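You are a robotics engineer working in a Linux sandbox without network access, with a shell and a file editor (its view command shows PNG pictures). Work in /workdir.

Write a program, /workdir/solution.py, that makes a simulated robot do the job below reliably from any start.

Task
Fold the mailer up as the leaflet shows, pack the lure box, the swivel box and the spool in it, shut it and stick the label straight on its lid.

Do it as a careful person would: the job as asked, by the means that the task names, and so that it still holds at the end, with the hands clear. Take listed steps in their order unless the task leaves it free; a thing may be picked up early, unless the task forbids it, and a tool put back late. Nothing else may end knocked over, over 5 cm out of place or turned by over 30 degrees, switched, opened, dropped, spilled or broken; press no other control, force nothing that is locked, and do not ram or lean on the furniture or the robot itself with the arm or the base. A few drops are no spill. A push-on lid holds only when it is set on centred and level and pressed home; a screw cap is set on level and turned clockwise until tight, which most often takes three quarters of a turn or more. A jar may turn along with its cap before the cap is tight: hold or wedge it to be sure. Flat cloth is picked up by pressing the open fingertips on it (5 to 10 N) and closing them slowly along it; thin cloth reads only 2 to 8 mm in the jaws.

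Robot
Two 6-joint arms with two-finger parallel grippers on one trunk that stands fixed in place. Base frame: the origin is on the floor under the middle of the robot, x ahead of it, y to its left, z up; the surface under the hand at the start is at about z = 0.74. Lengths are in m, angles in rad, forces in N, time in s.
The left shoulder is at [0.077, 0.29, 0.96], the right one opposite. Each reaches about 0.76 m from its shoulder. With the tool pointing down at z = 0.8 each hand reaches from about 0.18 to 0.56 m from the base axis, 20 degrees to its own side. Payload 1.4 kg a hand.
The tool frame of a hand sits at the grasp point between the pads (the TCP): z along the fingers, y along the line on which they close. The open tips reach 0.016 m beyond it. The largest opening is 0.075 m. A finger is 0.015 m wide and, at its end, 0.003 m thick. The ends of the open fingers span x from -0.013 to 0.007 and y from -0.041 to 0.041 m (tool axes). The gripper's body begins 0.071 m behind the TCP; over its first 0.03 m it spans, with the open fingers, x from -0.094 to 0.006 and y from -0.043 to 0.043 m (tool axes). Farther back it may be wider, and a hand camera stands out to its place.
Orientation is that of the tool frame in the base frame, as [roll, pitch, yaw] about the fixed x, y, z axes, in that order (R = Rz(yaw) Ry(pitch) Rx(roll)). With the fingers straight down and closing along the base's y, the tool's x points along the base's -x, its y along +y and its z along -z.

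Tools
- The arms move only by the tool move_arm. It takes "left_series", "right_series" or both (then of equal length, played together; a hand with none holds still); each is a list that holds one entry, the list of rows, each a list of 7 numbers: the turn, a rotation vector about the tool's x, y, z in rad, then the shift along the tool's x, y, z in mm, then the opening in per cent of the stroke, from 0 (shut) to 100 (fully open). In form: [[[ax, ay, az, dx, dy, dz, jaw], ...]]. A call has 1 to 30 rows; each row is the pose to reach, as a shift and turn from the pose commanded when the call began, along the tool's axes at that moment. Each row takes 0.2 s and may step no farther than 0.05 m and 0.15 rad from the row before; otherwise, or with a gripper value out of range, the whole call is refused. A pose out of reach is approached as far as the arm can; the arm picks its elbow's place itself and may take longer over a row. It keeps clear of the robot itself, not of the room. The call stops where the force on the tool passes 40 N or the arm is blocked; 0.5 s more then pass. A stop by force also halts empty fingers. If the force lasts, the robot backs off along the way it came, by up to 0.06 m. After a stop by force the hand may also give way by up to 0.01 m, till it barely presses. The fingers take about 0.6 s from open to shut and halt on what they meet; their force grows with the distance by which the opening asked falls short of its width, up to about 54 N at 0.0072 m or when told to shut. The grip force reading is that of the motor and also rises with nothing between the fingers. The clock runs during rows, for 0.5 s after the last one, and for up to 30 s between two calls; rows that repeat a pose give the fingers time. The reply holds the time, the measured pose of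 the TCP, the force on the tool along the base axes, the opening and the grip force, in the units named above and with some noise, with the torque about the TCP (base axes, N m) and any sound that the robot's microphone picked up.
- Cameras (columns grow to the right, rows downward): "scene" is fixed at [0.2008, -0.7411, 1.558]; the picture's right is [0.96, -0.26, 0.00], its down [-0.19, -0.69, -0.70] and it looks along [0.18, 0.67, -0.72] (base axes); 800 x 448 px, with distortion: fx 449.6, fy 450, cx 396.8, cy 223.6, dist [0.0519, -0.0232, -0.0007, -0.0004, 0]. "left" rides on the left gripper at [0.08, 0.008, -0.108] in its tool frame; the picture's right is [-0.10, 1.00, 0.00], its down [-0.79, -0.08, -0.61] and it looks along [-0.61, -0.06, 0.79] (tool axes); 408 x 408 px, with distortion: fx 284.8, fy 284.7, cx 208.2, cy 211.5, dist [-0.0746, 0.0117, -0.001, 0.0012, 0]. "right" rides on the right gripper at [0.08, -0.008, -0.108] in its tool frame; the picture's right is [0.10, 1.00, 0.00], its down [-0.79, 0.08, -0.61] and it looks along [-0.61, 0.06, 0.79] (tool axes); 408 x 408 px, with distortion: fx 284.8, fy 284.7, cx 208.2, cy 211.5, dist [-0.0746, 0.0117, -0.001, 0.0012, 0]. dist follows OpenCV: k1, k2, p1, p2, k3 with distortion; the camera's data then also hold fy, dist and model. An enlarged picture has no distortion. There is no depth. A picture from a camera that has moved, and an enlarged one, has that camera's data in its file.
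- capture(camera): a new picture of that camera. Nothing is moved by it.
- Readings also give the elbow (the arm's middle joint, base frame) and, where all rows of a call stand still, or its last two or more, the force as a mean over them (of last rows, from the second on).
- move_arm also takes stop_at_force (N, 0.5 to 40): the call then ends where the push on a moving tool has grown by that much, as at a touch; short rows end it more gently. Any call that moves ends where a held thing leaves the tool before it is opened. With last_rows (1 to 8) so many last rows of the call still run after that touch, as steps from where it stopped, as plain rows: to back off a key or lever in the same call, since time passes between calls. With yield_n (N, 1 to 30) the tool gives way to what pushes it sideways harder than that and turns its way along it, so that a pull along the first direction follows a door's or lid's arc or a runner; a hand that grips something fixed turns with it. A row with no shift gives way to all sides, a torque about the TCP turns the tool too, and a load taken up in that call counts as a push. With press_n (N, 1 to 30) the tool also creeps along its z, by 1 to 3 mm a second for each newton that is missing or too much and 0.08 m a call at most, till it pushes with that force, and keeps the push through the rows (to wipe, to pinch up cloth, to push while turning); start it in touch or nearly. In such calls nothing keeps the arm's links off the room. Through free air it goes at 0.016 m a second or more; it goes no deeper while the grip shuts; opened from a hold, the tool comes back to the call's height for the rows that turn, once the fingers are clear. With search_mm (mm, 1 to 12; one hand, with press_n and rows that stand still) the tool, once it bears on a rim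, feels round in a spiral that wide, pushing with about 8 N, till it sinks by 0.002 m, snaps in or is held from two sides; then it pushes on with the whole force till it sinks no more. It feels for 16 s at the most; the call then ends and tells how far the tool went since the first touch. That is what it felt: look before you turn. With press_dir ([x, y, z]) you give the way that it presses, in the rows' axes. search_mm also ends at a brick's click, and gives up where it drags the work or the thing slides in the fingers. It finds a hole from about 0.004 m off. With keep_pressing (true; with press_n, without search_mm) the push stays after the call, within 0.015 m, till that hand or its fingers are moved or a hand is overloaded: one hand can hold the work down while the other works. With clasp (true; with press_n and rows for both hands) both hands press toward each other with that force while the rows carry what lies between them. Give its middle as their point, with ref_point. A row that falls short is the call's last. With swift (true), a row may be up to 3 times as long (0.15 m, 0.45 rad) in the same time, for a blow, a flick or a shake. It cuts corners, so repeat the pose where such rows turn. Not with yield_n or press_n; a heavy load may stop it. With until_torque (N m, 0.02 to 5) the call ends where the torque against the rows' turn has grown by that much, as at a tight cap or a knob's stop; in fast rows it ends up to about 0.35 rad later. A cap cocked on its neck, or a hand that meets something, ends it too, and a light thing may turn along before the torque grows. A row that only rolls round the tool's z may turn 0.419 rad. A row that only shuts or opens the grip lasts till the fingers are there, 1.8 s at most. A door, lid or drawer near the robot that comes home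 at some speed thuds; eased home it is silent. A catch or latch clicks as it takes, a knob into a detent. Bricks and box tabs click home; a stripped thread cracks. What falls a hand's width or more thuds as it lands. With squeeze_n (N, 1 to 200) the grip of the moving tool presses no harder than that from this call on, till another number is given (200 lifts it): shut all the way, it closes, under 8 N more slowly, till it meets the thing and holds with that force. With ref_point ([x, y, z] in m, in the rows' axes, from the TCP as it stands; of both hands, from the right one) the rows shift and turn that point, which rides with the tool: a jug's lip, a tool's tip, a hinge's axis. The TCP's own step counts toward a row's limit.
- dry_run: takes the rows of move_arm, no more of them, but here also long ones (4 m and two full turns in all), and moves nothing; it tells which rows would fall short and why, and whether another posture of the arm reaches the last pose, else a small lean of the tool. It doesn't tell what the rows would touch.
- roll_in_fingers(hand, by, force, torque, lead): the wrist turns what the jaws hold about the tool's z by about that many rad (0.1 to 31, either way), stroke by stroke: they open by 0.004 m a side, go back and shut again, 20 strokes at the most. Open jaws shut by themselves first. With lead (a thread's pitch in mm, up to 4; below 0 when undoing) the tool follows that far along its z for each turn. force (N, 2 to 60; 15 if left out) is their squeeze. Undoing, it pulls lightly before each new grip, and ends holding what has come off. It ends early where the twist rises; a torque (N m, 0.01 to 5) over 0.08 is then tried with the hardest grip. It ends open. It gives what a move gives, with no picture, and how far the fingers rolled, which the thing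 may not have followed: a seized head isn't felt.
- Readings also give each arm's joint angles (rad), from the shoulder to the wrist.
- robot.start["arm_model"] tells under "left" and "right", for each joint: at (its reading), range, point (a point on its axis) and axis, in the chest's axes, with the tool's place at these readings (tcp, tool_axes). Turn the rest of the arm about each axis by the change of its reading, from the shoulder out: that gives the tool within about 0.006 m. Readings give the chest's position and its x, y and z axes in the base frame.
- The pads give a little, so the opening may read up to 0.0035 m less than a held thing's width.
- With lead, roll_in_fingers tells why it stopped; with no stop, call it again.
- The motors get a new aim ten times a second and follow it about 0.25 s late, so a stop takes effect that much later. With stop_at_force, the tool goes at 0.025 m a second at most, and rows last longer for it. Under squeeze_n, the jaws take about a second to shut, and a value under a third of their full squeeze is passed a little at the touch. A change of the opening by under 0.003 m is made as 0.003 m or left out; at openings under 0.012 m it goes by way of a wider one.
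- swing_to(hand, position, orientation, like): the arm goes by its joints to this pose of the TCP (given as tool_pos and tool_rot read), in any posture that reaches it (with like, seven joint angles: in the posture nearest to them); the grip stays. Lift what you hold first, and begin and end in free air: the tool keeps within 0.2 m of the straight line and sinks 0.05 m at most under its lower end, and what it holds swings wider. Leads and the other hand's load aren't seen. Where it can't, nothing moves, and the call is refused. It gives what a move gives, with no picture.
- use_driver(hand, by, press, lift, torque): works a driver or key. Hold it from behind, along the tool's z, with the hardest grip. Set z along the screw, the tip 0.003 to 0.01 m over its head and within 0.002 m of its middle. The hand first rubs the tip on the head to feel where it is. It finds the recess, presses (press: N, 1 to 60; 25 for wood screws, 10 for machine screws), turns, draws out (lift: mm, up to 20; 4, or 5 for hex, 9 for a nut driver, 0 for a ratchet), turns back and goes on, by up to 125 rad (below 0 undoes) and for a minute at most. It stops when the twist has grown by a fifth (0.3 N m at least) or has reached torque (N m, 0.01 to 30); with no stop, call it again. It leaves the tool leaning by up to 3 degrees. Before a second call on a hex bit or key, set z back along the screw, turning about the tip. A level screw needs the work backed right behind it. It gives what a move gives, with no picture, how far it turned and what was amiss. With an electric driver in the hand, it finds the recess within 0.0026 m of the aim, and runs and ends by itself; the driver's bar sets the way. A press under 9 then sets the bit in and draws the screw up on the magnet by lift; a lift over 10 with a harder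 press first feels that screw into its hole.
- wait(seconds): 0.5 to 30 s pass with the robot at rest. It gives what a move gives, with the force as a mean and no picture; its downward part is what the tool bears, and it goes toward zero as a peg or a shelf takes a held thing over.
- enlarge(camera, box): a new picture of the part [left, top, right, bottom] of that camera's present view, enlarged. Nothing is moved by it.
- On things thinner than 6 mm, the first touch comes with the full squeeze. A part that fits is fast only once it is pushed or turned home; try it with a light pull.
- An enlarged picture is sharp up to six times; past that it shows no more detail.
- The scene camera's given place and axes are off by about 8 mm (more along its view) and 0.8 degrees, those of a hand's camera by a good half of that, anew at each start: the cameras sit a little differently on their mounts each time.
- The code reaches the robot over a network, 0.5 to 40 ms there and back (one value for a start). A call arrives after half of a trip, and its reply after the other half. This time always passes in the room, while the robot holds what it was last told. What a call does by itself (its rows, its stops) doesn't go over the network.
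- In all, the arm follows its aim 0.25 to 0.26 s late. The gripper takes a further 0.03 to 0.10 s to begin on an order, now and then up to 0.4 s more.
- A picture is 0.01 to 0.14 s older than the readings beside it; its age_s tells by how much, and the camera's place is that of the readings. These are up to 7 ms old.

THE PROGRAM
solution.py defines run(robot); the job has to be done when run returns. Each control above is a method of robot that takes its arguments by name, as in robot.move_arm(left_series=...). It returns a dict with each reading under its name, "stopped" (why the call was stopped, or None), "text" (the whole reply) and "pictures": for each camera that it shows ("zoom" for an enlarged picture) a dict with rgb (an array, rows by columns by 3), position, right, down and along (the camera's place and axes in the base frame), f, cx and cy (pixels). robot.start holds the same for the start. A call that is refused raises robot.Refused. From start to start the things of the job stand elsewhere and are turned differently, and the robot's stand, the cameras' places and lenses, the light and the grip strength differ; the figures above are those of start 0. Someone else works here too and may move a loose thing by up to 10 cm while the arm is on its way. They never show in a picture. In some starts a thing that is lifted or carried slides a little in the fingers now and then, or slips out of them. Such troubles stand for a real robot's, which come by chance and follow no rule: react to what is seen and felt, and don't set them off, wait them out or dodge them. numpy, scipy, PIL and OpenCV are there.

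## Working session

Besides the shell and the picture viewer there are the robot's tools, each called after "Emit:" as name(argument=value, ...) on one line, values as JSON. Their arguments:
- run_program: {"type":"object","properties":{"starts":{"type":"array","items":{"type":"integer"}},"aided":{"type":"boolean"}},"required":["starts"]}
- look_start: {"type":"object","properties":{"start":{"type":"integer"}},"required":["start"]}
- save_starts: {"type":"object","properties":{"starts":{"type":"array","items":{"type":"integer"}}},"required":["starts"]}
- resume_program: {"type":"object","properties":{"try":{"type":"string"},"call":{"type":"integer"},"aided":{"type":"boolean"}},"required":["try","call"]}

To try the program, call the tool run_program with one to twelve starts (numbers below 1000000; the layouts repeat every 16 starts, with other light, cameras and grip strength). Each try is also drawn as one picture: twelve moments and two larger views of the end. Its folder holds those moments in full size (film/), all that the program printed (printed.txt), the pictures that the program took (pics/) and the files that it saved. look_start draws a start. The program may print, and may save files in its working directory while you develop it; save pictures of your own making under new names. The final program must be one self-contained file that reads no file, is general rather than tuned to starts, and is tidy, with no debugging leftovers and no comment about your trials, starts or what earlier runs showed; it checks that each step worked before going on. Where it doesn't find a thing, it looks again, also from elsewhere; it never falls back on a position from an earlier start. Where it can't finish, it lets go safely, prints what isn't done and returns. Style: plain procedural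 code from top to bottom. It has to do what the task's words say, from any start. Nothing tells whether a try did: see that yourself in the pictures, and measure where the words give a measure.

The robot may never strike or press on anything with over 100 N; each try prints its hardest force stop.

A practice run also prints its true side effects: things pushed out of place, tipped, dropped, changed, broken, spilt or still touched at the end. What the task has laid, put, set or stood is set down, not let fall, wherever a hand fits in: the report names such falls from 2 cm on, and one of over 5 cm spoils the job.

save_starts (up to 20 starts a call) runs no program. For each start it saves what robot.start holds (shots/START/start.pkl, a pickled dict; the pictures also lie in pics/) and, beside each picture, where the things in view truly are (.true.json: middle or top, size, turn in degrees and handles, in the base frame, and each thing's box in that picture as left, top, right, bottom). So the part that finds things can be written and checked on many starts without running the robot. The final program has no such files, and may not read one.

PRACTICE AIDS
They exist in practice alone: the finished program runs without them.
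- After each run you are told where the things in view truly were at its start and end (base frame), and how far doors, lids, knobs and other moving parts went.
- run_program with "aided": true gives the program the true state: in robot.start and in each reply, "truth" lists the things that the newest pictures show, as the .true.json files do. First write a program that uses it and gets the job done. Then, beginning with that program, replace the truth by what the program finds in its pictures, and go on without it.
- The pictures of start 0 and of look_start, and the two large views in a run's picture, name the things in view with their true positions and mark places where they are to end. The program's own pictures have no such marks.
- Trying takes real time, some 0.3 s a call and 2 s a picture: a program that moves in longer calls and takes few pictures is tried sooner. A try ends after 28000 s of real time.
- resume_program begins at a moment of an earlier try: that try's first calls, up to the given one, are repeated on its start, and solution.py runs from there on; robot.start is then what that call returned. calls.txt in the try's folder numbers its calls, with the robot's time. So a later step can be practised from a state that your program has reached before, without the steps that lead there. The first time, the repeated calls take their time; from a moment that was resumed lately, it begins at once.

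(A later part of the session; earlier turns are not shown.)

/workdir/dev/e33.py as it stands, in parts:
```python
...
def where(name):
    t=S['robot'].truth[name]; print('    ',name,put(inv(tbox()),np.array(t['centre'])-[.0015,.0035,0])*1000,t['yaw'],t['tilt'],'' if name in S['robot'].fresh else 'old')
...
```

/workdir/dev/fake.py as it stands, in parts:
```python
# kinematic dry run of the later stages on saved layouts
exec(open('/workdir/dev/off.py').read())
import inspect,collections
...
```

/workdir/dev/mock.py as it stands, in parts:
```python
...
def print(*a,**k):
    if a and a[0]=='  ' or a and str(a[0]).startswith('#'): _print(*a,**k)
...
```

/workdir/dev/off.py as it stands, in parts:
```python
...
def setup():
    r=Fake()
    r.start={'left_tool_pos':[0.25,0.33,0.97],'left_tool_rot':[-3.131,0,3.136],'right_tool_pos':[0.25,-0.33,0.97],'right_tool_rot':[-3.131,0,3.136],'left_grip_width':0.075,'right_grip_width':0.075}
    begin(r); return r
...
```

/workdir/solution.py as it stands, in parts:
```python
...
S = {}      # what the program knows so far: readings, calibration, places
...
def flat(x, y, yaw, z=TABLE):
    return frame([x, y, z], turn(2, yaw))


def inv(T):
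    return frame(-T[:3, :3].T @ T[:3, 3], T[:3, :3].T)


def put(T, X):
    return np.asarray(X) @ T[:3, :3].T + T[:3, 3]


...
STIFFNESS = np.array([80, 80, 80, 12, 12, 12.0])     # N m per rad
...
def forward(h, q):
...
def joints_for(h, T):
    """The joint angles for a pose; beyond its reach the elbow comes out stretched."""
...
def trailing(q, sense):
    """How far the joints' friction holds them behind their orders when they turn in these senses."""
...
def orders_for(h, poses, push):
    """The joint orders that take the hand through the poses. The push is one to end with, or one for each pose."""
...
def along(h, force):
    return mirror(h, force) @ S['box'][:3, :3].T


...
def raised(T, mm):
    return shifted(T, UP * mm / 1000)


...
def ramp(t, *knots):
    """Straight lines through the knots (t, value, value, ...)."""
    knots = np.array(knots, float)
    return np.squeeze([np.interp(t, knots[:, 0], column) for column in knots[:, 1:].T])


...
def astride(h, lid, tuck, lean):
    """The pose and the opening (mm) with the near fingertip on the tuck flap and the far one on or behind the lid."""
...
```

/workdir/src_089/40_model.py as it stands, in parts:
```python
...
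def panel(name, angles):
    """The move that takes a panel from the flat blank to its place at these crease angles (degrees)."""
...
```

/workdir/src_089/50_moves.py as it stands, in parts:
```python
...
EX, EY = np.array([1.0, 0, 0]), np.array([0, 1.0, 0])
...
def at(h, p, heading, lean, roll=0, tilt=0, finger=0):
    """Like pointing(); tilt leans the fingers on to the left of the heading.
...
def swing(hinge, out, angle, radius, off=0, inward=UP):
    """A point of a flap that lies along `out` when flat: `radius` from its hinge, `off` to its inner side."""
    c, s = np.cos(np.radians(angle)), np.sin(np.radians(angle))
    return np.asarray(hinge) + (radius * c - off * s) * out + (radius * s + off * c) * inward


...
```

```bash
cd /workdir; cat src/56_slide.py | head -150; grep -n "def take_front_wall" -A60 src/60_fold.py; ls -d */ | head -80; ls tries | tail -30
```

```text
# ---------------------------------------------------------------- sliding the blank into place
# Two fingertips push it, in opposite corners of its outline.
# They stand as upright as they can: leaning ones jam on the table.

EAR_CORNER, WING_CORNER = np.array([0.1385, 0.055, 0]), np.array([0.0875, 0.2105, 0])
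CORNER_PAIRS = [dict(zip(hands, (-EAR_CORNER * [s, 1, 1], opposite * [s, 1, 1])))
                for opposite in (WING_CORNER, EAR_CORNER) for s in (-1, 1) for hands in (HANDS, HANDS[::-1])]


def in_corners(M, corners, gap=0.006, z=(0, 0)):
    tips = {}
    for h, height in zip(HANDS, z):
        p = put(M, corners[h] + gap * np.sign(corners[h])) + height * UP
        heading, distance = bearing(h, p)
        tips[h] = pointing(p, heading, ramp(distance, (0.25, -3), (0.46, 0), (0.52, 12), (0.64, 40)))
    return tips


def push_cost(M, corners):
    """How awkward it is to push the blank by these corners."""
    tips = in_corners(M, corners)
    margins = [(tips['left'][1, 3] - tips['right'][1, 3] - 0.11) / 3]
    for h, T in tips.items():
        margins += [1.5 * (T[0, 3] - S['front edge'] - 0.008), (0.6 - bearing(h, T[:3, 3])[1]) / 3]
    if min(margins) > -0.03:
        margins += [m for h, T in tips.items() for m in (reach(h, T), clearance(hand_points(T, 0), ITEMS).min())]
    return 0.1 * tightness(margins)


def strokes_along(path):
    """The cheapest way to push the blank along the path: its cost, and the corners and poses of each stroke."""
    plans = [(0, [(corners, [])]) for corners in CORNER_PAIRS]
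    for M in path:
        costs = [push_cost(M, corners) for corners in CORNER_PAIRS]
        plans = [(total + cost, strokes[:-1] + [(strokes[-1][0], strokes[-1][1] + [M])]) for (total, strokes), cost in zip(plans, costs)]
        least, done = min(plans, key=lambda plan: plan[0])
        if len(done[-1][1]) > 3:
            plans = [min(plan, (least + 0.25 + 2 * cost, done + [(corners, [M])]), key=lambda plan: plan[0])
                     for plan, corners, cost in zip(plans, CORNER_PAIRS, costs)]
    return min(plans, key=lambda plan: plan[0])


def can_push(corners, path):
    tips = [in_corners(M, corners) for M in path[:-1:3] + path[-1:]]
    return reachable({h: [t[h] for t in tips] for h in HANDS})


def plan_slide(goal, but):
    """The strokes of a way to the goal on which the blank stays on the table and clear of things."""
    middle = frame([0, 0.03, 0])
    a, b = [np.r_[(M @ middle)[:2, 3], yaw_of(M)] for M in (S['box'], goal)]
    short, ways = wrap(b[2] - a[2]), []
    vias = [(a + b)[:2] / 2] + list(product(S['front edge'] + np.arange(0.1, 0.27, 0.03), np.arange(-0.16, 0.13, 0.04)))
    for angle, via, share in product([short, short - 2 * np.pi * np.sign(short)][:1 + (abs(short) > 2.2)], vias, (0.1, 0.5)):
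        knots = np.array([a, [*via, a[2] + share * angle], [*via, a[2] + (1 - share) * angle], [*b[:2], a[2] + angle]])
        run = np.r_[0, np.cumsum(np.linalg.norm(np.diff(knots, axis=0) * [1, 1, 0.15], axis=1) + 1e-6)]
        path = [flat(*ramp(t, *np.c_[run, knots])) @ inv(middle) for t in np.linspace(0, run[-1], int(run[-1] / 0.01) + 2)]
        gaps = clearance(np.vstack([put(M, OUTLINE) for M in path]), but).reshape(len(path), -1).min(1)
        ways.append((0.05 * tightness(gaps) + run[-1], path))
    plans = []
    for cost, path in sorted(ways, key=lambda way: way[0])[:60]:
        if sum(total < cost for total, _ in plans) < 3:
            pushing, strokes = strokes_along(path)
            plans.append((cost + pushing, strokes))
    plans = [strokes for _, strokes in sorted(plans, key=lambda plan: plan[0])]
    return next((strokes for strokes in plans[:10] if all(can_push(*stroke) for stroke in strokes)), plans[0])


def push_blank(corners, path):
    def both(stops, step):
        count = max(len(line(S['aim'][h], stops[h], step)) for h in HANDS)
        length = {h: np.linalg.norm(stops[h][:3, 3] - S['aim'][h][:3, 3]) + 1e-6 for h in HANDS}
        return play({h: line(S['aim'][h], stops[h], length[h] / (count - 0.01)) + [stops[h]] for h in HANDS})

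    above = in_corners(path[0], corners, 0.009, (0.045, 0.045))
    need(play({h: arc(h, S['aim'][h], above[h]) for h in HANDS}, {h: 0 for h in HANDS}))
    both(in_corners(path[0], corners, 0.009, (0.012, 0.012)), 0.02)
    both(in_corners(path[0], corners, 0.009, (-0.005, -0.005)), 0.004)
    z = np.array([hand(h)[2, 3] - TABLE for h in HANDS])
    tips = [in_corners(path[0], corners, gap, z) for gap in (0.009, 0.005, 0, -0.004, -0.006)]
    tips += [in_corners(M, corners, -0.006, z) for M in path + path[-1:]]
    steps = {h: np.diff([t[h][:3, 3] for t in tips[:1] + tips], axis=0) for h in HANDS}
    drag = {h: [*(2 * d / (np.linalg.norm(d, axis=1)[:, None] + 0.001) - 2.5 * UP)] for h, d in steps.items()}
    if play({h: [t[h] for t in tips + tips[-1:] * 3] for h in HANDS}, push={h: drag[h] + [-UP, -0.5 * UP] for h in HANDS}):
        print('  touch', z * 1000, [miss(h) for h in HANDS])
        S['box'] = path[-1]
        apart = in_corners(path[-1], corners, 0.008, z + 0.002)
        play({h: line(S['aim'][h], apart[h], 0.01) + [apart[h]] for h in HANDS}, push={h: np.zeros(3) for h in HANDS})
    play({h: line(S['aim'][h], raised(S['aim'][h], 60)) for h in HANDS})


def slide_to(goal):
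    """Slide the blank near enough to the goal for its front wall to be lifted and taken."""
    for stroke in range(8):
        error = np.abs(put(goal, OUTLINE) - put(S['box'], OUTLINE)).max()
        print('  slide', round(error * 1000), round(1000 * ease(front_poses())), round(1000 * past_edge(S['box'])))
        if error < 0.008 + 0.002 * stroke or (error < 0.035 + 0.004 * stroke and ease(front_poses()) > 0.01 - 0.001 * stroke
                                              and abs(past_edge(S['box']) + 0.002) > 0.01):
            return
        push_blank(*plan_slide(goal, ())[0])
        travel('left', aside('left'))
        look('right', doubt=2)
    raise Failed('the blank did not slide into place')


def front_poses():
    """The farthest poses of lifting and taking the front wall."""
    return ([('right', on_back_wall(), 0)] + [('left', at_front_edge(angle, 9), 100) for angle in (0, 25, 50, 80)]
            + [('left', fork('left', 34, 34, radius, -22, 80), 80) for radius in (94, 41)])


def taking_poses(h):
    return [(h, fork(h, 86, 0, 96, -21, 55), 55), (h, fork(h, 90, 0, 41, 0, 0), 0)]


def ear_poses(h):
    return [(h, T, 0) for T in (at(h, [156, 100, 6], 164, 52, -90), at(h, [122, 100, 6], 164, 52, -90), behind_back_ear(h, 125, 28),
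                                backed(before_front_ear(h, 0, 82, -16), 70), before_front_ear(h, 175, 82))]


def side_poses(h):
    return ([(h, shifted(on_side(h, *ramp(0, *ROLL)), along(h, 0.018 * EX)), 0)]
            + [(h, on_side(h, *ramp(t, *ROLL)), 60) for t in (9, 22, 31, 45)])


def back_poses(h):
    return [(h, behind_lid(h, angle, out), 0) for angle, out in ((22, 100), (22, 0), (58, 0), (80, 0), (98, 0))]


def folding_poses():
    return front_poses() + back_poses('right') + [pose for h in HANDS for pose in taking_poses(h) + ear_poses(h) + side_poses(h)]


def past_edge(M):
    """How far the blank's front edge is from the table's, where a finger is to lift it."""
    return put(M, [-0.034, -0.1205, 0])[0] - S['front edge']


def make_ready(overview):
    """Choose a place where both hands can fold the blank, and get the items out of the way."""
    map_table(overview)
    for name in ITEMS:
        if name not in S['place']:
            S['place'][name] = seek('left', name)
    if 'feeder' not in S['place']:
        S['place']['feeder'] = seek('right', 'label', FEEDER_TOP)
        travel('right', parked('right'))
    goal = best_place(folding_poses(), {}, (-102, -92, -82), ITEMS, lambda M: tightness(abs(past_edge(M) + 0.002) - 0.01))
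116:def take_front_wall(h, slope, floor=0, pinch=DEEP):
117-    """Fork the front wall's edge and shut the fingers on it."""
118-    S['pinch'][h] = pinch
119-    below, opening = (-22, 80) if floor else (-20, 55)
120-    ready = fork(h, slope, floor, 94, below - 2, opening)
121-    travel(h, raised(ready, 45), jaw=opening)
122-    go(h, ready, step=0.012, rest=1)
123-    go(h, fork(h, slope, floor, pinch[2], below, opening), step=0.012, rest=1)
124-    openings = [j for j in (65, 50, 35, 22, 0, 0, 0, 0) if j < opening]
125-    follow(h, [fork(h, slope, floor, pinch[2], ramp(j, (0, -1), (35, -14), (opening, below)), j) for j in openings], jaw=openings)
126-    need(S['reply'][h + '_grip_width'] > 0.0008, 'the fingers missed the front wall')
127-    S['wall'], S['held'][h] = lead(slope), S['box']
128-
129-
130-def turn_front_wall(h, angle):
131-    angles = np.linspace(S['wall'], angle, int(abs(angle - S['wall']) / 4) + 3)[1:]
132-    follow(h, [wall_pinch(h, t) for t in angles], [0, 0, -PINCH_PRESS])
133-    S['wall'] = S['angles']['front'] = angle
134-
135-
136-def release_front_wall(h):
137-    follow(h, [S['aim'][h]] * 5, [[0, 0, -4], [0, 0, 0]], jaw=[0, 0, 20, 35, 45])
138-    clear = backed(S['aim'][h], 96 - S['pinch'][h][2])
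139-    go(h, clear, shifted(clear, along(h, [0.02, -0.02, 0.02])), step=0.015)
140-    travel(h, aside(h))
141-
142-
143-def hand_over(h, pinch=DEEP):
144-    """This hand takes the front wall from the other one."""
145-    take_front_wall(h, S['wall'], 0, pinch)
146-    turn_front_wall(h, S['wall'])
147-    release_front_wall(OTHER[h])
148-
149-
150-def shift_mailer(h, poses, yaws=(-102, -92, -82), cost=lambda M: 0):
151-    """This hand, which holds the front wall, slides the mailer to where there is most room for these poses."""
152-    grasp, here = inv(S['box']) @ S['aim'][h], put(S['box'], SLABS['floor'])
153-    poses = poses + [(h, S['aim'][h], 0), (h, backed(S['aim'][h], 55), 45)]
154-    card = card_points(S['angles'])
155-
156-    def effort(M):
157-        halfway = (put(M, card) + put(S['box'], card)) / 2
158-        way = np.linalg.norm(put(M, SLABS['floor']) - here, axis=1).max()
159-        return 5 * way + tightness(clearance(halfway).min() + 0.008) + cost(M)
160-
161-    goal = best_place(poses, S['angles'], yaws, cost=effort)
162-    print('shift', h, goal[:2, 3] * 1000, np.degrees(yaw_of(goal)), 'ease', round(1000 * ease(poses)), round(1000 * ease([(k, goal @ inv(S['box']) @ T, j) for k, T, j in poses])))
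163-    if np.abs(put(goal, SLABS['floor']) - here).max() > 0.008:
164-        go(h, S['aim'][h], push=-2 * UP, rest=1)
165-        follow(h, [M @ grasp for M in line(S['box'], goal, 0.01, 0.05)])
166-        S['held'][h], S['box'] = goal @ inv(S['box']) @ S['held'][h], goal
167-        turn_front_wall(h, S['wall'])
168-
169-
170-def look_at_ears(h, *free):
171-    return look(h, 'back', *free, offset=along(h, [0.02, -0.03, 0]))
172-
173-
174-def present_to(h, *tasks):
175-    """The other hand slides the mailer to where this one, by its own camera, has room for the poses of these tasks."""
176-    for _ in range(2):
dev/
old/
pics/
runs/
shots/
src/
src_071/
src_072/
src_074/
src_075/
src_084/
src_088/
src_089/
start0/
v/ls: cannot access 'tries': No such file or directory
```

```bash
cd /workdir; which gcc cc g++ clang; python3 -c "import numba" ; ls runs | tail -30; sed -n 1,3p runs/089_start128/calls.txt; tail -45 runs/089_start128/calls.txt | cut -c1-160
```

```text
084_start43
084_start44
084_start46
085_start46
086_start46
087_start46
088_start108
088_start109
088_start110
088_start111
088_start112
088_start113
088_start114
088_start115
088_start116
088_start117
088_start118
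088_start119
089_start120
089_start121
089_start122
089_start123
089_start124
089_start125
089_start126
089_start127
089_start128
089_start129
089_start130
089_start131
1 3.0 s move_arm
2 6.1 s move_arm
3 6.1 s capture
328 698.4 s move_arm
329 701.5 s move_arm
330 701.5 s capture
331 706.1 s move_arm
332 707.9 s move_arm
333 709.0 s move_arm
334 711.7 s move_arm
335 711.7 s capture
336 714.0 s move_arm
337 715.5 s move_arm
338 717.1 s move_arm
339 721.4 s move_arm
340 723.5 s move_arm
341 725.0 s move_arm
342 726.4 s move_arm
343 729.3 s move_arm
344 729.3 s capture
345 731.0 s move_arm
346 732.1 s move_arm
347 735.2 s move_arm
348 736.2 s move_arm
349 736.2 s capture
350 740.3 s move_arm
351 741.4 s move_arm
352 748.5 s move_arm
353 749.2 s move_arm
354 753.5 s move_arm
355 754.7 s move_arm
356 755.8 s move_arm
357 758.9 s move_arm
358 758.9 s capture
359 761.2 s move_arm
360 762.1 s move_arm
361 763.6 s move_arm
362 766.2 s move_arm
363 767.9 s move_arm
364 770.2 s move_arm
365 773.4 s move_arm
366 773.4 s capture
367 775.6 s move_arm
368 776.5 s move_arm
369 778.0 s move_arm
370 780.8 s move_arm
371 782.3 s move_arm
372 783.0 s move_armwhich: no gcc in (/usr/local/sbin:/usr/local/bin:/usr/sbin:/usr/bin:/sbin:/bin)
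which: no cc in (/usr/local/sbin:/usr/local/bin:/usr/sbin:/usr/bin:/sbin:/bin)
which: no g++ in (/usr/local/sbin:/usr/local/bin:/usr/sbin:/usr/bin:/sbin:/bin)
which: no clang in (/usr/local/sbin:/usr/local/bin:/usr/sbin:/usr/bin:/sbin:/bin)
Traceback (most recent call last):
  File "<string>", line 1, in <module>
    import numba
ModuleNotFoundError: No module named 'numba'
```

```bash
cd /workdir; for d in runs/084_start*; do echo $d; grep -A14 "== T" $d/out.txt 2>/dev/null | grep -v "^==" | cut -c1-150 | sed -e 's/ l[fb]e=[0-9-]*//g; s/ r[fb]e=[0-9-]*//g; s/ [lr][OTI]=[0-9-]*//g' | head -7; done 2>/dev/null | head -70; cat dev/off.py
```

```text
runs/084_start32
  [354] look l 0.98 M(502,54,-65) err(-2,-1,-0.3) Lid=4/4 Tuck=38/39
[359] in: M(504,58,741,y-65,t0) F=90 B=91 Lid=49 Tuck=134 lfe~=89 lbe~=89 lW=92 rfe~=89 rbe~=89 rO~=90 rI~=89 rW=91
[3.7 5.7 2.1] 0.0432
[361] pulled: M(504,58,741,y-65,t0) F=90 B=91 Lid=57 Tuck=132 lfe~=89 lbe~=89 lW=92 rfe~=89 rbe~=89 rO~=90 rI~=89 rW=91
1.5 [ 3.3  2.8 -0.7]
[363] pulled: M(504,58,741,y-65,t0) F=90 B=91 Lid=61 Tuck=130 lfe~=89 lbe~=89 lW=92 rfe~=89 rbe~=89 rO~=90 rI~=89 rW=91
2.47966793242676 [ 3.2  0.2 -3.5]
runs/084_start33
  [404] look l 0.97 M(426,-47,-81) err(1,-1,-0.9) Lid=7/6 Tuck=36/38
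[409] in: M(424,-46,741,y-81,t0) F=90 B=91 Lid=72 Tuck=114 lfe~=89 lbe~=89 lW=90 rfe~=89 rbe~=89 rO~=90 rI~=88 rW=90
[ 3.8 -7.2 -8.4] 0.0436
[411] down: M(423,-45,741,y-81,t0) F=89 B=91 Lid=92 Tuck=88 lfe~=89 lbe~=89 lW=90 rfe~=89 rbe~=89 rO~=90 rI~=88 rW=90
[ 3.   7.5 -4.1]
  [415] look l 0.95 M(426,-47,-81) err(1,-1,-0.7) Lid=137/92 Tuck=96/88
  ! 419 None ['every row is in reach']
runs/084_start34
runs/084_start35
  [399] look l 0.95 M(463,32,-60) err(-2,-1,-0.7) Lid=5/4 Tuck=38/40
[404] in: M(458,34,741,y-60,t0) F=90 B=91 Lid=56 Tuck=127 lbe~=89 lW=92 rfe~=89 rbe~=89 rO~=90 rT~=90 rI~=89 rW=92
[ 4.1 -0.1  0.3] 0.0435
[406] pulled: M(458,34,741,y-60,t0) F=90 B=91 Lid=65 Tuck=124 lbe~=89 lW=92 rfe~=89 rbe~=89 rO~=90 rT~=90 rI~=89 rW=92
0.8065767347012536 [ 4.5 -3.7 -4.9]
[408] down: M(459,37,741,y-61,t0) F=89 B=91 Lid=92 Tuck=88 lbe~=89 lW=92 rfe~=89 rbe~=89 rO~=90 rT~=90 rI~=89 rW=92
[ 6.7  3.9 -4.1]
runs/084_start36
  [370] look l 0.98 M(492,31,-61) err(-1,-2,-0.6) Lid=6/6 Tuck=37/38
[375] in: M(502,29,741,y-62,t0) F=90 B=91 Lid=48 Tuck=131 lfe~=89 lW=90 rfe~=89 rbe~=89 rO~=90 rT~=90 rI~=89 rW=91
[2.9 4.2 4.7] 0.0448
[377] pulled: M(502,29,741,y-62,t0) F=90 B=91 Lid=54 Tuck=129 lfe~=89 lW=90 rfe~=89 rbe~=89 rO~=90 rT~=90 rI~=89 rW=91
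1.3516706281040405 [2.9 1.5 2.1]
[379] pulled: M(502,29,741,y-62,t0) F=90 B=91 Lid=60 Tuck=126 lfe~=89 lW=90 rfe~=89 rbe~=89 rO~=90 rT~=90 rI~=89 rW=91
2.1657236955930808 [ 2.6 -1.6 -1.3]
runs/084_start38
  [356] look l 0.99 M(501,43,-65) err(-1,-2,0.2) Lid=5/5 Tuck=38/39
[361] in: M(498,57,741,y-63,t0) F=90 B=91 Lid=50 Tuck=130 lfe~=89 lbe~=89 lW=91 rfe~=89 rbe~=89 rO~=90 rI~=88 rW=92
[3.1 2.5 6.1] 0.0435
[363] pulled: M(498,57,741,y-63,t0) F=90 B=91 Lid=63 Tuck=126 lfe~=89 lbe~=89 lW=91 rfe~=89 rbe~=89 rO~=90 rI~=88 rW=92
1.1399073092073337 [ 3.6 -2.2 -2. ]
[365] down: M(500,59,741,y-64,t0) F=89 B=91 Lid=92 Tuck=88 lfe~=89 lbe~=89 lW=91 rfe~=89 rbe~=89 rO~=90 rI~=88 rW=92
[ 3.7  6.2 -1.8]
runs/084_start39
  [408] look l 0.99 M(463,8,-59) err(-3,-2,-0.0) Lid=6/6 Tuck=37/38
[413] in: M(466,-1,741,y-61,t0) F=90 B=91 Lid=56 Tuck=128 lbe~=89 lW=92 rfe~=89 rbe~=89 rO~=90 rT~=90 rI~=89 rW=92
[ 2.8 -0.3  1.7] 0.0429
[415] pulled: M(466,-1,741,y-61,t0) F=90 B=91 Lid=63 Tuck=126 lbe~=89 lW=92 rfe~=89 rbe~=89 rO~=90 rT~=90 rI~=89 rW=92
0.7889866054330916 [ 2.8 -3.5 -2.2]
[417] down: M(470,1,741,y-61,t0) F=89 B=91 Lid=92 Tuck=88 lbe~=89 lW=92 rfe~=89 rbe~=89 rO~=90 rT~=90 rI~=89 rW=92
[ 2.8  5.4 -2.3]
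runs/084_start40
runs/084_start42
  [375] look l 0.96 M(477,-11,-59) err(-2,-2,-0.6) Lid=5/4 Tuck=40/41
[380] in: M(482,-25,741,y-61,t0) F=90 B=91 Lid=44 Tuck=136 lbe~=89 lW=89 rfe~=89 rbe~=89 rO~=90 rT~=92 rI~=88 rW=91
[2.1 5.2 4.4] 0.0431
[382] pulled: M(482,-25,741,y-61,t0) F=90 B=91 Lid=46 Tuck=136 lbe~=89 lW=89 rfe~=89 rbe~=89 rO~=90 rT~=92 rI~=88 rW=91
1.4803346242683728 [1.9 3.5 3.2]
[384] pulled: M(482,-25,741,y-61,t0) F=90 B=91 Lid=50 Tuck=135 lbe~=89 lW=89 rfe~=89 rbe~=89 rO~=90 rT~=92 rI~=88 rW=91
2.5417506196474626 [2.  2.2 1.7]
runs/084_start43
  [399] look l 0.98 M(483,37,-63) err(-0,-0,-1.1) Lid=6/4 Tuck=36/38
[404] in: M(482,28,741,y-65,t0) F=90 B=91 Lid=70 Tuck=116 lbe~=89 lW=91 rfe~=90 rbe~=90 rO~=90 rT~=92 rI~=87 rW=90
[ 3.9 -4.7 -5.3] 0.043
[406] down: M(481,29,741,y-65,t0) F=89 B=91 Lid=92 Tuck=88 lbe~=89 lW=91 rfe~=90 rbe~=90 rO~=90 rT~=92 rI~=87 rW=90
[ 3.3  9.2 -2.7]
  [410] look l 0.98 M(484,37,-63) err(-2,-0,-0.5) Lid=130/92 Tuck=98/88
  ! 414 None ['every row is in reach']
runs/084_start44
  [427] look l 0.97 M(479,61,-62) err(4,0,-0.6) Lid=6/4 Tuck=35/38
[432] in: M(477,66,741,y-62,t0) F=90 B=91 Lid=70 Tuck=108 lbe~=89 lW=89 rfe~=90 rbe~=89 rO~=90 rT~=91 rI~=88 rW=90
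[ 3.  -6.8 -5.1] 0.0447
import json,glob,sys,os
import numpy as np, cv2
src=open(os.environ.get('SOL','/workdir/solution.py')).read()
exec(src)
from PIL import Image
class Fake:
    class Refused(Exception): pass
    def __init__(s): s.next=None
    def capture(s,camera):
        d=json.load(open(s.next+'.json')); d['rgb']=np.array(Image.open(s.next+'.png').convert('RGB'))
        for k in ('position','right','down','along'): d[k]=np.array(d[k])
        return {'pictures':{camera:d}}
def setup():
    r=Fake()
    r.start={'left_tool_pos':[0.25,0.33,0.97],'left_tool_rot':[-3.131,0,3.136],'right_tool_pos':[0.25,-0.33,0.97],'right_tool_rot':[-3.131,0,3.136],'left_grip_width':0.075,'right_grip_width':0.075}
    begin(r); return r
def pic_of(path):
    S['robot'].next=path[:-4] if path.endswith('.png') else path
    return picture('left' if 'left' in path else 'right')
def recal(run):
    r=setup()
    fs=sorted(glob.glob(f'/workdir/runs/{run}/pics/*.png'))
    fs=[f for f in fs if not os.path.basename(f).startswith('000')]
    overview=[pic_of(f) for f in fs[:10]]
    M=find_blank(overview,np.radians(np.arange(0,360,5)))
    pics=[pic_of(f) for f in fs[10:24]]
    print('cal',solve_calibration(overview+pics,M))
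    map_table(overview)
    return fs
_picture=picture
def use(k):
    global picture
    keep=picture; picture=_picture; pl=globals()['play']
    r=setup()
    fs=sorted(glob.glob(glob.glob(f'/workdir/runs/*_start{k}')[-1]+'/pics/*.png'))
    fs=[f for f in fs if not os.path.basename(f).startswith('000')]
    hd=globals()['hand']
    overview=[pic_of(f) for f in fs[:10]]
    M=find_blank(overview,np.radians(np.arange(0,360,5)))
    solve_calibration(overview+[pic_of(f) for f in fs[10:23]],M)
    S['overview']=overview; picture=keep
    for h in HANDS: S['aim'][h]=parked(h)
    return {}
def apart_(h,T,O):
    A,B=hand_points(T,30),hand_points(O,30)
    return np.linalg.norm(A[:,None]-B,axis=2).min()
```

```bash
cd /workdir; cat > dev/curlsim.py <<'EOF'
import sys,time
exec(open('/workdir/dev/off.py').read())
np.set_printoptions(precision=2,suppress=True,linewidth=170)
def simulate(poses,forces,widths,L0,T0,N=240,held=False,seed=0,ey=None,mu=None,trace=False,Lmax=None):
    h='left'; rng=np.random.default_rng(seed); B=S['box']; R=B[:3,:3]
    S['aim'][h]=raised(poses[0],20); S['push'][h]=np.zeros(3); S['sense'][h]=np.zeros(6)
    o0=orders_for(h,[poses[0]],np.zeros(3)); orders=np.array(o0+orders_for(h,list(poses)+[poses[-1]],along(h,np.array(forces,float))))
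    P=[poses[0]]+list(poses)+[poses[-1]]; W=np.r_[widths[0],widths,widths[-1]]/1000
    qn=np.array([joints_for(h,T) for T in P]); bias=np.array([trailing(q,np.zeros(6)) for q in qn]); fr=np.array([trailing(q,np.ones(6)) for q in qn])-bias
    orders=orders-bias
    def tips(q,w):
        T=inv(B)@forward(h,q); a,b=put(T,[0,w/2,0]),put(T,[0,-w/2,0]); return np.r_[a,b] if a[1]<b[1] else np.r_[b,a]
    p0=np.array([tips(q,w) for q,w in zip(qn,W)]); J=np.array([[(tips(q+1e-5*e,w)-p)/1e-5 for e in np.eye(6)] for q,w,p in zip(qn,W,p0)])
    err=np.c_[np.zeros(N),rng.normal(0,.004,N) if ey is None else ey,rng.normal(0,.003,N)]
    mu=rng.uniform(.25,.6,N) if mu is None else mu*np.ones(N); My=0.27*rng.uniform(.8,1.25,N); mut=rng.uniform(.35,.5,N); ff=rng.uniform(.75,1.25,N)[:,None]
    rest=np.radians(np.c_[L0+rng.normal(0,1.5,N),T0+rng.normal(1,2.5,N)]); span=np.radians(15)+0.72*np.maximum(rest,0)
    if Lmax: span[:,0]=np.radians(Lmax)
    th=rest.copy(); Mc=My[:,None]*[1.05,0.97]; box=np.zeros((N,2)); q=np.tile(qn[0],(N,1))
    st=np.zeros((2,N,2)); kc=2000; dt=0.0008; n=int(0.3/dt); b=STIFFNESS*0.05
    tipoff=np.zeros(N,bool); rmin=np.ones(N); rmax=np.zeros(N); Tm=th[:,1].copy(); Lm=th[:,0].copy(); last=None; log=[]
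    for k in range(len(P)-1):
        for i in range(n):
            a=i/n
            if i%10==0: Jk=J[k]*(1-a)+J[k+1]*a; frk=fr[k]*STIFFNESS*ff
            qk=qn[k]*(1-a)+qn[k+1]*a; p=p0[k]*(1-a)+p0[k+1]*a+(q-qk)@Jk
            sL,cL=np.sin(th[:,0]),np.cos(th[:,0]); A=th.sum(1); sA,cA=np.sin(A),np.cos(A)
            F=np.zeros((N,6)); M=np.zeros((N,2)); cur=[]
            for j in (0,1):
                x=p[:,3*j]-box[:,0]; y=p[:,3*j+1]+err[:,1]-box[:,1]-.046; z=p[:,3*j+2]+err[:,2]-.0745
                yc,zc=y+.0919*sL,z-.0919*cL
                rl,dl=-y*sL+z*cL,y*cL+z*sL; rf,df=-yc*sA+zc*cA,yc*cA+zc*sA
                onf=(rf>0)&(j==0); onl=(rl<.0919)&~onf
                dist=np.hypot(yc,zc)+1e-9
                ny=np.where(onf,cA,np.where(onl,cL,yc/dist)); nz=np.where(onf,sA,np.where(onl,sL,zc/dist)); d=np.where(onf,df,np.where(onl,dl,dist))-.0025
                s=np.where(onf,rf,np.where(onl,rl-.0919,0))
                if j==0: tipoff|=(rf>.068)&(df<0.001); d=np.where(tipoff,1,d)
                fn=np.maximum(-d,0)*kc; cur.append(np.c_[x,s])
                if last is not None: st[j]+=(cur[j]-last[j])*kc*0.7
                st[j]*=np.minimum(1,mu*fn/(np.hypot(*st[j].T)+1e-9))[:,None]
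                fy=-fn*ny-st[j][:,1]*nz; fz=-fn*nz+st[j][:,1]*ny
                F[:,3*j],F[:,3*j+1],F[:,3*j+2]=st[j][:,0],fy,fz
                M[:,0]+=y*fz-z*fy; M[:,1]+=np.where(onl,0,yc*fz-zc*fy)
                if j==0 and i%20==0: rmin=np.minimum(rmin,s); rmax=np.maximum(rmax,np.where(fn>0,s,0)); s0=s
            last=cur
            tau=STIFFNESS*(orders[k]*(1-a)+orders[k+1]*a-q)-F@Jk.T
            q+=dt*(tau-np.clip(tau,-frk,frk))/b
            over=np.maximum(th-rest-span,0); rest+=0.58*over; span+=0.42*over
            rest+=np.minimum(th-rest+np.radians(13),0)
            th+=dt*(M-Mc*(th-rest)/span)/0.025
            Fs=F[:,:3]+F[:,3:]; lim=mut*(2.5-Fs[:,2])+(6 if held else 0); hz=np.hypot(Fs[:,0],Fs[:,1])+1e-9
            box+=dt*Fs[:,:2]*(np.maximum(hz-lim,0)/hz/8)[:,None]
            if i%20==0: Tm=np.maximum(Tm,th[:,1]); Lm=np.maximum(Lm,th[:,0])
        if trace: print(k,'L %.0f T %.0f r %.0f'%(*np.degrees(np.median(th,0)),1000*np.median(s0)),'F',np.median(F[:,:3],0),np.median(F[:,4]).round(1),'box',1000*np.median(box,0),'miss',1000*np.median(p-p0[k+1],0)[:3].round(4))
    return dict(tip=tipoff,T=np.degrees(Tm),L=np.degrees(Lm),rmin=1000*rmin,rmax=1000*rmax,box=1000*box,ey=1000*err[:,1],mu=mu,My=My,end=np.degrees(th),rest=np.degrees(rest))
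def summary(tag,r):
    ok=(r['T']>95)&~r['tip']; pc=lambda v:np.percentile(v,[3,50,97]).round().astype(int)
    print(tag,'ok %.2f tip %.2f'%(ok.mean(),r['tip'].mean()),'T',pc(r['T']),'L',pc(r['L']),'rmin',pc(r['rmin']),'rmax',pc(r['rmax']),'boxy',pc(r['box'][:,1]),'boxx',pc(r['box'][:,0]),'bad: ey %.1f mu %.2f My %.2f'%tuple(r[k][~ok].mean() for k in ('ey','mu','My')) if (~ok).any() else '',flush=True)
def old(lid,tuck,n=20):
    held=min(lid,36)
    knots = [(0, lid, tuck - 8, 10, 0, 0), (2, lid + 1, tuck, 10, 0, 0), (6, max(lid, 8), max(tuck + 8, 55), 10, 0.6, 3),
             (10, max(lid - 6, 7), max(tuck + 18, 75), 10, 2.4, 6), (15, max(held, 7), 100, 10, 2.4, 5.5),
             (19, max(held, 10), 121, 12, 1.2, 4.7), (25, 40, 124, 19, 0.1, 4.8), (30, 62, 124, 26, -0.2, 5.5)]
    path = [ramp(t, *knots) for t in range(n)]
    poses, widths = zip(*[astride('left', *p[:3]) for p in path])
    return poses,[[0,p[3],-p[4]] for p in path],np.array(widths)
setup(); S['box']=flat(.47,.03,np.radians(-63))
EOF
cat > dev/c1.py <<'EOF'
exec(open('/workdir/dev/curlsim.py').read())
t=time.time()
r=simulate(*old(6,37,31),6,37,trace=True); summary('old',r); print(time.time()-t)
bad=r['T']<95; print(np.c_[r['T'],r['L'],r['box'],r['ey'],r['mu'],r['tip']][bad][:12])
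EOF
cp v/solution_089.py solution.py; python3 dev/c1.py
```

```text
0 L 6 T 38 r 42 F [0. 0. 0.] 0.0 box [0. 0.] miss [0.  0.  0.1]
1 L 6 T 38 r 42 F [0. 0. 0.] 0.0 box [0. 0.] miss [-0.2  1.   0.4]
2 L 6 T 38 r 43 F [0. 0. 0.] 0.0 box [0. 0.] miss [0.1 0.7 0.7]
3 L 8 T 39 r 41 F [-0.03 -0.11 -0.28] 0.0 box [0. 0.] miss [-0.7  1.1 -0.9]
4 L 9 T 41 r 38 F [-0.06 -0.19 -0.63] 0.0 box [0. 0.] miss [-1.5  1.6 -2.5]
5 L 11 T 43 r 35 F [-0.08 -0.25 -1.07] 0.0 box [0. 0.] miss [-2.2  2.  -3.9]
6 L 13 T 45 r 33 F [-0.11 -0.25 -1.59] 0.0 box [0. 0.] miss [-2.7  2.2 -4.8]
7 L 14 T 46 r 28 F [-0.08 -0.23 -2.22] 0.0 box [0. 0.] miss [-3.2  3.5 -6.2]
8 L 16 T 48 r 24 F [-0.06 -0.16 -2.93] 0.0 box [0. 0.] miss [-3.5  5.2 -7.1]
9 L 18 T 48 r 20 F [-0.02 -0.07 -3.75] 0.0 box [0. 0.] miss [-3.7  6.6 -7.5]
10 L 19 T 49 r 16 F [ 0.01  0.04 -4.65] 0.0 box [0. 0.] miss [-3.6  7.7 -7.4]
11 L 20 T 46 r 12 F [-0.05 -0.35 -4.31] 0.0 box [0. 0.] miss [-3.6 11.  -5.4]
12 L 20 T 46 r 11 F [ 0.18 -0.16 -4.9 ] 0.0 box [0. 0.] miss [-3.4 11.3 -2. ]
13 L 21 T 46 r 10 F [ 0.33 -0.09 -5.36] 0.0 box [0. 0.] miss [-3.1 11.6 -0.2]
14 L 21 T 43 r 6 F [ 0.4  -0.21 -5.57] 0.0 box [0. 0.] miss [-3.  13.   1.3]
15 L 21 T 41 r 2 F [ 0.35 -0.65 -5.28] 0.0 box [0. 0.] miss [-3.  14.9  2.2]
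16 L 20 T 39 r -8 F [-0.01 -1.5  -2.21] 0.0 box [-0.   -0.42] miss [-4.2 14.8  1.2]
17 L 20 T 39 r -15 F [-0.   -1.5  -2.21] 0.0 box [-0.16 -3.5 ] miss [-5.8 13.4 -0.2]
18 L 19 T 38 r -20 F [ 0.   -1.58 -1.88] 0.0 box [ -0.42 -11.51] miss [-6.4 11.4 -0.7]
19 L 17 T 38 r -25 F [ 0.02 -1.47 -1.56] 0.0 box [ -0.61 -16.97] miss [-6.9  9.3 -0.8]
20 L 17 T 38 r -34 F [-0.03 -1.71 -1.7 ] 0.0 box [ -0.72 -25.02] miss [-7.5  9.8 -3.9]
21 L 15 T 38 r -43 F [-0.04 -1.65 -1.57] 0.0 box [ -0.98 -34.79] miss [-8.5  7.9 -8. ]
22 L 13 T 38 r -51 F [-0.05 -1.55 -1.36] 0.0 box [ -1.31 -44.11] miss [-9.5  5.6 -9.7]
23 L 12 T 38 r -58 F [-0.05 -1.48 -1.25] 0.0 box [ -1.57 -52.85] miss [-10.4   3.7 -10.8]
24 L 11 T 38 r -64 F [-0.05 -1.45 -1.15] 0.0 box [ -1.77 -59.49] miss [-11.2   2.  -11.7]
25 L 10 T 38 r -71 F [-0.05 -1.42 -1.05] 0.0 box [ -1.94 -65.12] miss [-11.9   0.3 -12.4]
26 L 9 T 38 r -78 F [-0.07 -1.38 -0.97] 0.0 box [ -2.15 -69.51] miss [-12.7  -1.1 -13.5]
27 L 8 T 38 r -83 F [-0.07 -1.35 -0.91] 0.0 box [ -2.31 -73.37] miss [-13.4  -2.2 -13.8]
28 L 7 T 38 r -91 F [-0.09 -1.36 -0.85] 0.0 box [ -2.45 -76.46] miss [-14.3  -3.3 -15.3]
29 L 7 T 38 r -98 F [-0.08 -1.29 -0.77] 0.0 box [ -2.61 -79.48] miss [-15.3  -4.7 -15.9]
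30 L 6 T 38 r -105 F [-0.08 -1.25 -0.72] 0.0 box [ -2.72 -81.63] miss [-16.1  -5.8 -16.9]
31 L 6 T 38 r -107 F [-0.09 -1.19 -0.68] 0.0 box [ -2.75 -82.18] miss [-16.3  -6.3 -18.3]
old ok 0.05 tip 0.00 T [40 49 99] L [19 26 94] rmin [-115 -107   27] rmax [36 43 51] boxy [-93 -82  20] boxx [-5 -3  3] bad: ey 0.1 mu 0.42 My 0.28
2.2564995288848877
[[ 40.    23.31  -3.27 -84.89   0.5    0.44   0.  ]
 [ 55.68  90.01   0.01  -0.05  -0.53   0.46   0.  ]
 [ 47.62  28.41  -3.63 -83.03   2.56   0.46   0.  ]
 [ 47.31  23.57  -3.93 -87.04   0.42   0.38   0.  ]
 [ 44.77  23.31  -5.26 -87.49  -2.14   0.45   0.  ]
 [ 73.54  87.27   2.08  15.39   1.45   0.6    0.  ]
 [ 51.68  22.66  -2.57 -79.94   5.22   0.4    0.  ]
 [ 88.07  79.35   2.7   20.51   3.79   0.55   0.  ]
 [ 49.13  25.88  -2.72 -89.62  -2.81   0.28   0.  ]
 [ 64.19  89.57   1.83  11.73  -5.06   0.56   0.  ]
 [ 41.33  88.88   0.     0.    -2.49   0.58   0.  ]
 [ 42.82  23.98  -3.53 -88.64   0.17   0.34   0.  ]]
```

```bash
cd /workdir; python3 - <<'EOF'
import re
s=open('dev/curlsim.py').read()
s=s.replace("trace=False,Lmax=None)","trace=False,Lmax=None,ratio=1)").replace("mu=rng.uniform(.25,.6,N) if mu is None else mu*np.ones(N)","mu=rng.uniform(*(mu or (.3,.6)),N)").replace("[1.05,0.97]","[1.05,0.97*ratio]")
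s+='''
def new(lid,tuck,r0=56,r1=46,mu=0.4,top=118,M=260,lean=10,n=22,floor=0.15,gain=1.0):
    h='left'; poses,forces,widths=[],[],[]
    for T in np.r_[tuck-8,tuck-4,np.linspace(tuck,top,n)]:
        r=ramp(T,(tuck,r0),(top,r1)); c,s=np.cos(np.radians(T)),np.sin(np.radians(T))
        bend=np.clip((T-tuck)/(15+0.72*tuck),0,1); tip=bend*max(1+92/r*(c-mu*s),floor)
        L=lid+gain*tip*(15+0.72*lid)
        N_=M*bend/r; Ft=(N_*(r+92*c)-M*tip)/(92*s)
        A=L+T; F=-N_*swing(0,EY,90-A,1)*1+0
        normal=np.array([0,np.cos(np.radians(A)),np.sin(np.radians(A))]); out=np.array([0,-np.sin(np.radians(A)),np.cos(np.radians(A))])
        F=-N_*normal-Ft*out
        angles={'back':90,'lid':L,'tuck':T}
        near=1000*put(panel('tuck',angles),[0.015,0.2124+r/1000,-0.001])
        face,across=panel('lid',angles),swing(0,EY,lean,1)
        width=max((1000*face[:3,3]-near)@face[:3,2]/(across@face[:3,2]),70)
        poses.append(at(h,near+across*width/2,90,lean,90,25)); forces.append(F); widths.append(width)
    return poses,forces,np.array(widths)
'''
open('dev/curlsim.py','w').write(s)
EOF
cat > dev/c1.py <<'EOF'
exec(open('/workdir/dev/curlsim.py').read())
if sys.argv[1]=='a':
  for mu,ratio in (((.6,.7),1),((.8,.9),1),((1,1.1),1),((.4,.5),.7),((.4,.5),.5),((.6,.7),.7)):
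    summary(f'old {mu} {ratio}',simulate(*old(6,37,20),6,37,mu=mu,ratio=ratio,N=120))
else:
  p=new(6,37); print(np.array(p[1])[::2].T, p[2].round())
  summary('new',simulate(*p,6,37,held=True,trace=True))
  for mu,ratio in (((.6,.7),1),((1,1.1),1),((.4,.5),.6)):
    summary(f'new {mu} {ratio}',simulate(*p,6,37,mu=mu,ratio=ratio,N=120,held=True))
EOF
python3 dev/c1.py a > /tmp/a.txt & python3 dev/c1.py b; wait; cat /tmp/a.txt
```

```text
[[-0.   -0.   -0.   -0.   -0.   -0.   -0.   -0.   -0.   -0.   -0.   -0.  ]
 [ 0.    0.   -0.19  0.03  0.58  1.37  2.28  2.83  3.1   3.16  3.15  3.15]
 [-0.   -0.   -0.92 -1.92 -2.87 -3.73 -4.52 -4.8  -4.76 -4.64 -4.58 -4.62]] [70 70 70 70 70 70 70 70 70 70 70 70 70 70 70 70 70 70 70 70 70 70 70 70]
0 L 6 T 38 r 54 F [0. 0. 0.] 0.0 box [0. 0.] miss [0.  0.  0.1]
1 L 6 T 38 r 54 F [0. 0. 0.] 0.0 box [0. 0.] miss [-0.2  0.9  0.4]
2 L 6 T 38 r 54 F [0. 0. 0.] 0.0 box [0. 0.] miss [0.1 0.6 0.6]
3 L 8 T 40 r 54 F [ 0.01 -0.14 -0.39] 0.0 box [0. 0.] miss [-0.2  1.4  0.7]
4 L 11 T 44 r 54 F [ 0.01 -0.23 -0.89] 0.0 box [0. 0.] miss [-0.2  1.   0.8]
5 L 14 T 48 r 54 F [ 0.   -0.2  -1.39] 0.0 box [0. 0.] miss [-0.2  0.7  0.8]
6 L 16 T 52 r 53 F [-0.01 -0.08 -1.88] 0.0 box [0. 0.] miss [-0.2  0.4  0.8]
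7 L 18 T 56 r 53 F [-0.02  0.12 -2.35] 0.0 box [0. 0.] miss [-0.2  0.1  0.7]
8 L 19 T 59 r 53 F [-0.03  0.39 -2.81] 0.0 box [0. 0.] miss [-0.2 -0.3  0.5]
9 L 20 T 63 r 53 F [-0.04  0.75 -3.28] 0.0 box [0. 0.] miss [-0.2 -0.7 -0. ]
10 L 20 T 67 r 52 F [-0.1   1.19 -3.78] 0.0 box [0. 0.] miss [-0.3 -0.5 -0.2]
11 L 20 T 71 r 52 F [-0.1   1.54 -4.1 ] 0.0 box [0. 0.] miss [-0.3 -0.9 -0.6]
12 L 19 T 74 r 52 F [-0.11  1.96 -4.44] 0.0 box [0. 0.] miss [-0.3 -0.8 -0.4]
13 L 18 T 78 r 51 F [-0.05  2.34 -4.72] 0.0 box [0. 0.] miss [-0.3 -0.7 -0.9]
14 L 16 T 81 r 50 F [-0.11  2.55 -4.88] 0.0 box [0. 0.] miss [-0.3 -0.5 -0.4]
15 L 15 T 82 r 49 F [ 0.05  2.65 -5.03] 0.0 box [0. 0.] miss [-0.1 -2.1  0.3]
16 L 14 T 84 r 48 F [ 0.02  2.77 -5.15] 0.0 box [0. 0.] miss [-0.1 -2.3  0.9]
17 L 12 T 86 r 47 F [ 0.08  2.83 -5.16] 0.0 box [0. 0.] miss [-0.  -2.2  2.1]
18 L 12 T 90 r 47 F [ 0.18  2.92 -5.13] 0.0 box [0. 0.] miss [ 0.  -2.   2.4]
19 L 11 T 95 r 47 F [ 0.02  2.96 -4.79] 0.0 box [0. 0.] miss [-0.1 -2.3  1.2]
20 L 11 T 99 r 48 F [-0.12  2.94 -4.34] 0.0 box [0. 0.] miss [-0.2 -2.5  0.1]
21 L 11 T 103 r 48 F [-0.18  2.96 -3.88] 0.0 box [0. 0.] miss [-0.3 -2.7 -0.9]
22 L 10 T 107 r 48 F [-0.19  2.97 -3.69] 0.0 box [0. 0.] miss [-0.4 -2.9 -1.6]
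23 L 10 T 111 r 48 F [-0.2   2.97 -3.62] 0.0 box [0. 0.] miss [-0.5 -3.1 -2.1]
24 L 10 T 112 r 48 F [-0.2   2.9  -3.53] 0.0 box [0. 0.] miss [-0.5 -2.6 -2.6]
new ok 0.67 tip 0.00 T [ 63 112 124] L [16 21 29] rmin [-29  47  58] rmax [49 55 63] boxy [0 0 0] boxx [0 0 0] bad: ey 0.4 mu 0.38 My 0.29
new (0.6, 0.7) 1 ok 0.99 tip 0.00 T [109 117 125] L [16 19 22] rmin [45 53 58] rmax [48 55 61] boxy [0 0 0] boxx [0 0 0] bad: ey 4.1 mu 0.60 My 0.32
new (1, 1.1) 1 ok 1.00 tip 0.00 T [110 117 125] L [16 19 22] rmin [45 53 59] rmax [48 55 61] boxy [0 0 0] boxx [0 0 0] 
new (0.4, 0.5) 0.6 ok 1.00 tip 0.00 T [118 125 133] L [14 17 20] rmin [45 52 57] rmax [48 55 61] boxy [0 0 0] boxx [0 0 0] 
old (0.6, 0.7) 1 ok 0.42 tip 0.00 T [ 44  91 113] L [16 22 32] rmin [-20  28  40] rmax [35 43 49] boxy [-2  0  7] boxx [0 0 3] bad: ey 1.0 mu 0.65 My 0.29
old (0.8, 0.9) 1 ok 0.74 tip 0.00 T [ 74 101 117] L [12 17 25] rmin [24 36 41] rmax [35 43 49] boxy [0 0 9] boxx [0 0 3] bad: ey 0.1 mu 0.85 My 0.30
old (1, 1.1) 1 ok 0.75 tip 0.00 T [ 79 102 118] L [11 15 24] rmin [31 39 41] rmax [36 43 49] boxy [ 0  0 12] boxx [0 0 2] bad: ey -1.5 mu 1.06 My 0.30
old (0.4, 0.5) 0.7 ok 0.57 tip 0.00 T [ 44 101 121] L [16 21 28] rmin [-39  22  36] rmax [36 43 49] boxy [-27   0   0] boxx [-2  0  0] bad: ey 2.4 mu 0.44 My 0.29
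old (0.4, 0.5) 0.5 ok 0.93 tip 0.00 T [ 51 121 131] L [12 16 23] rmin [-31  29  40] rmax [37 45 52] boxy [-22   0   0] boxx [-1  0  0] bad: ey 5.6 mu 0.45 My 0.30
old (0.6, 0.7) 0.7 ok 0.95 tip 0.00 T [ 79 114 125] L [12 17 25] rmin [18 33 42] rmax [36 43 49] boxy [0 0 0] boxx [0 0 0] bad: ey 5.2 mu 0.64 My 0.31
```

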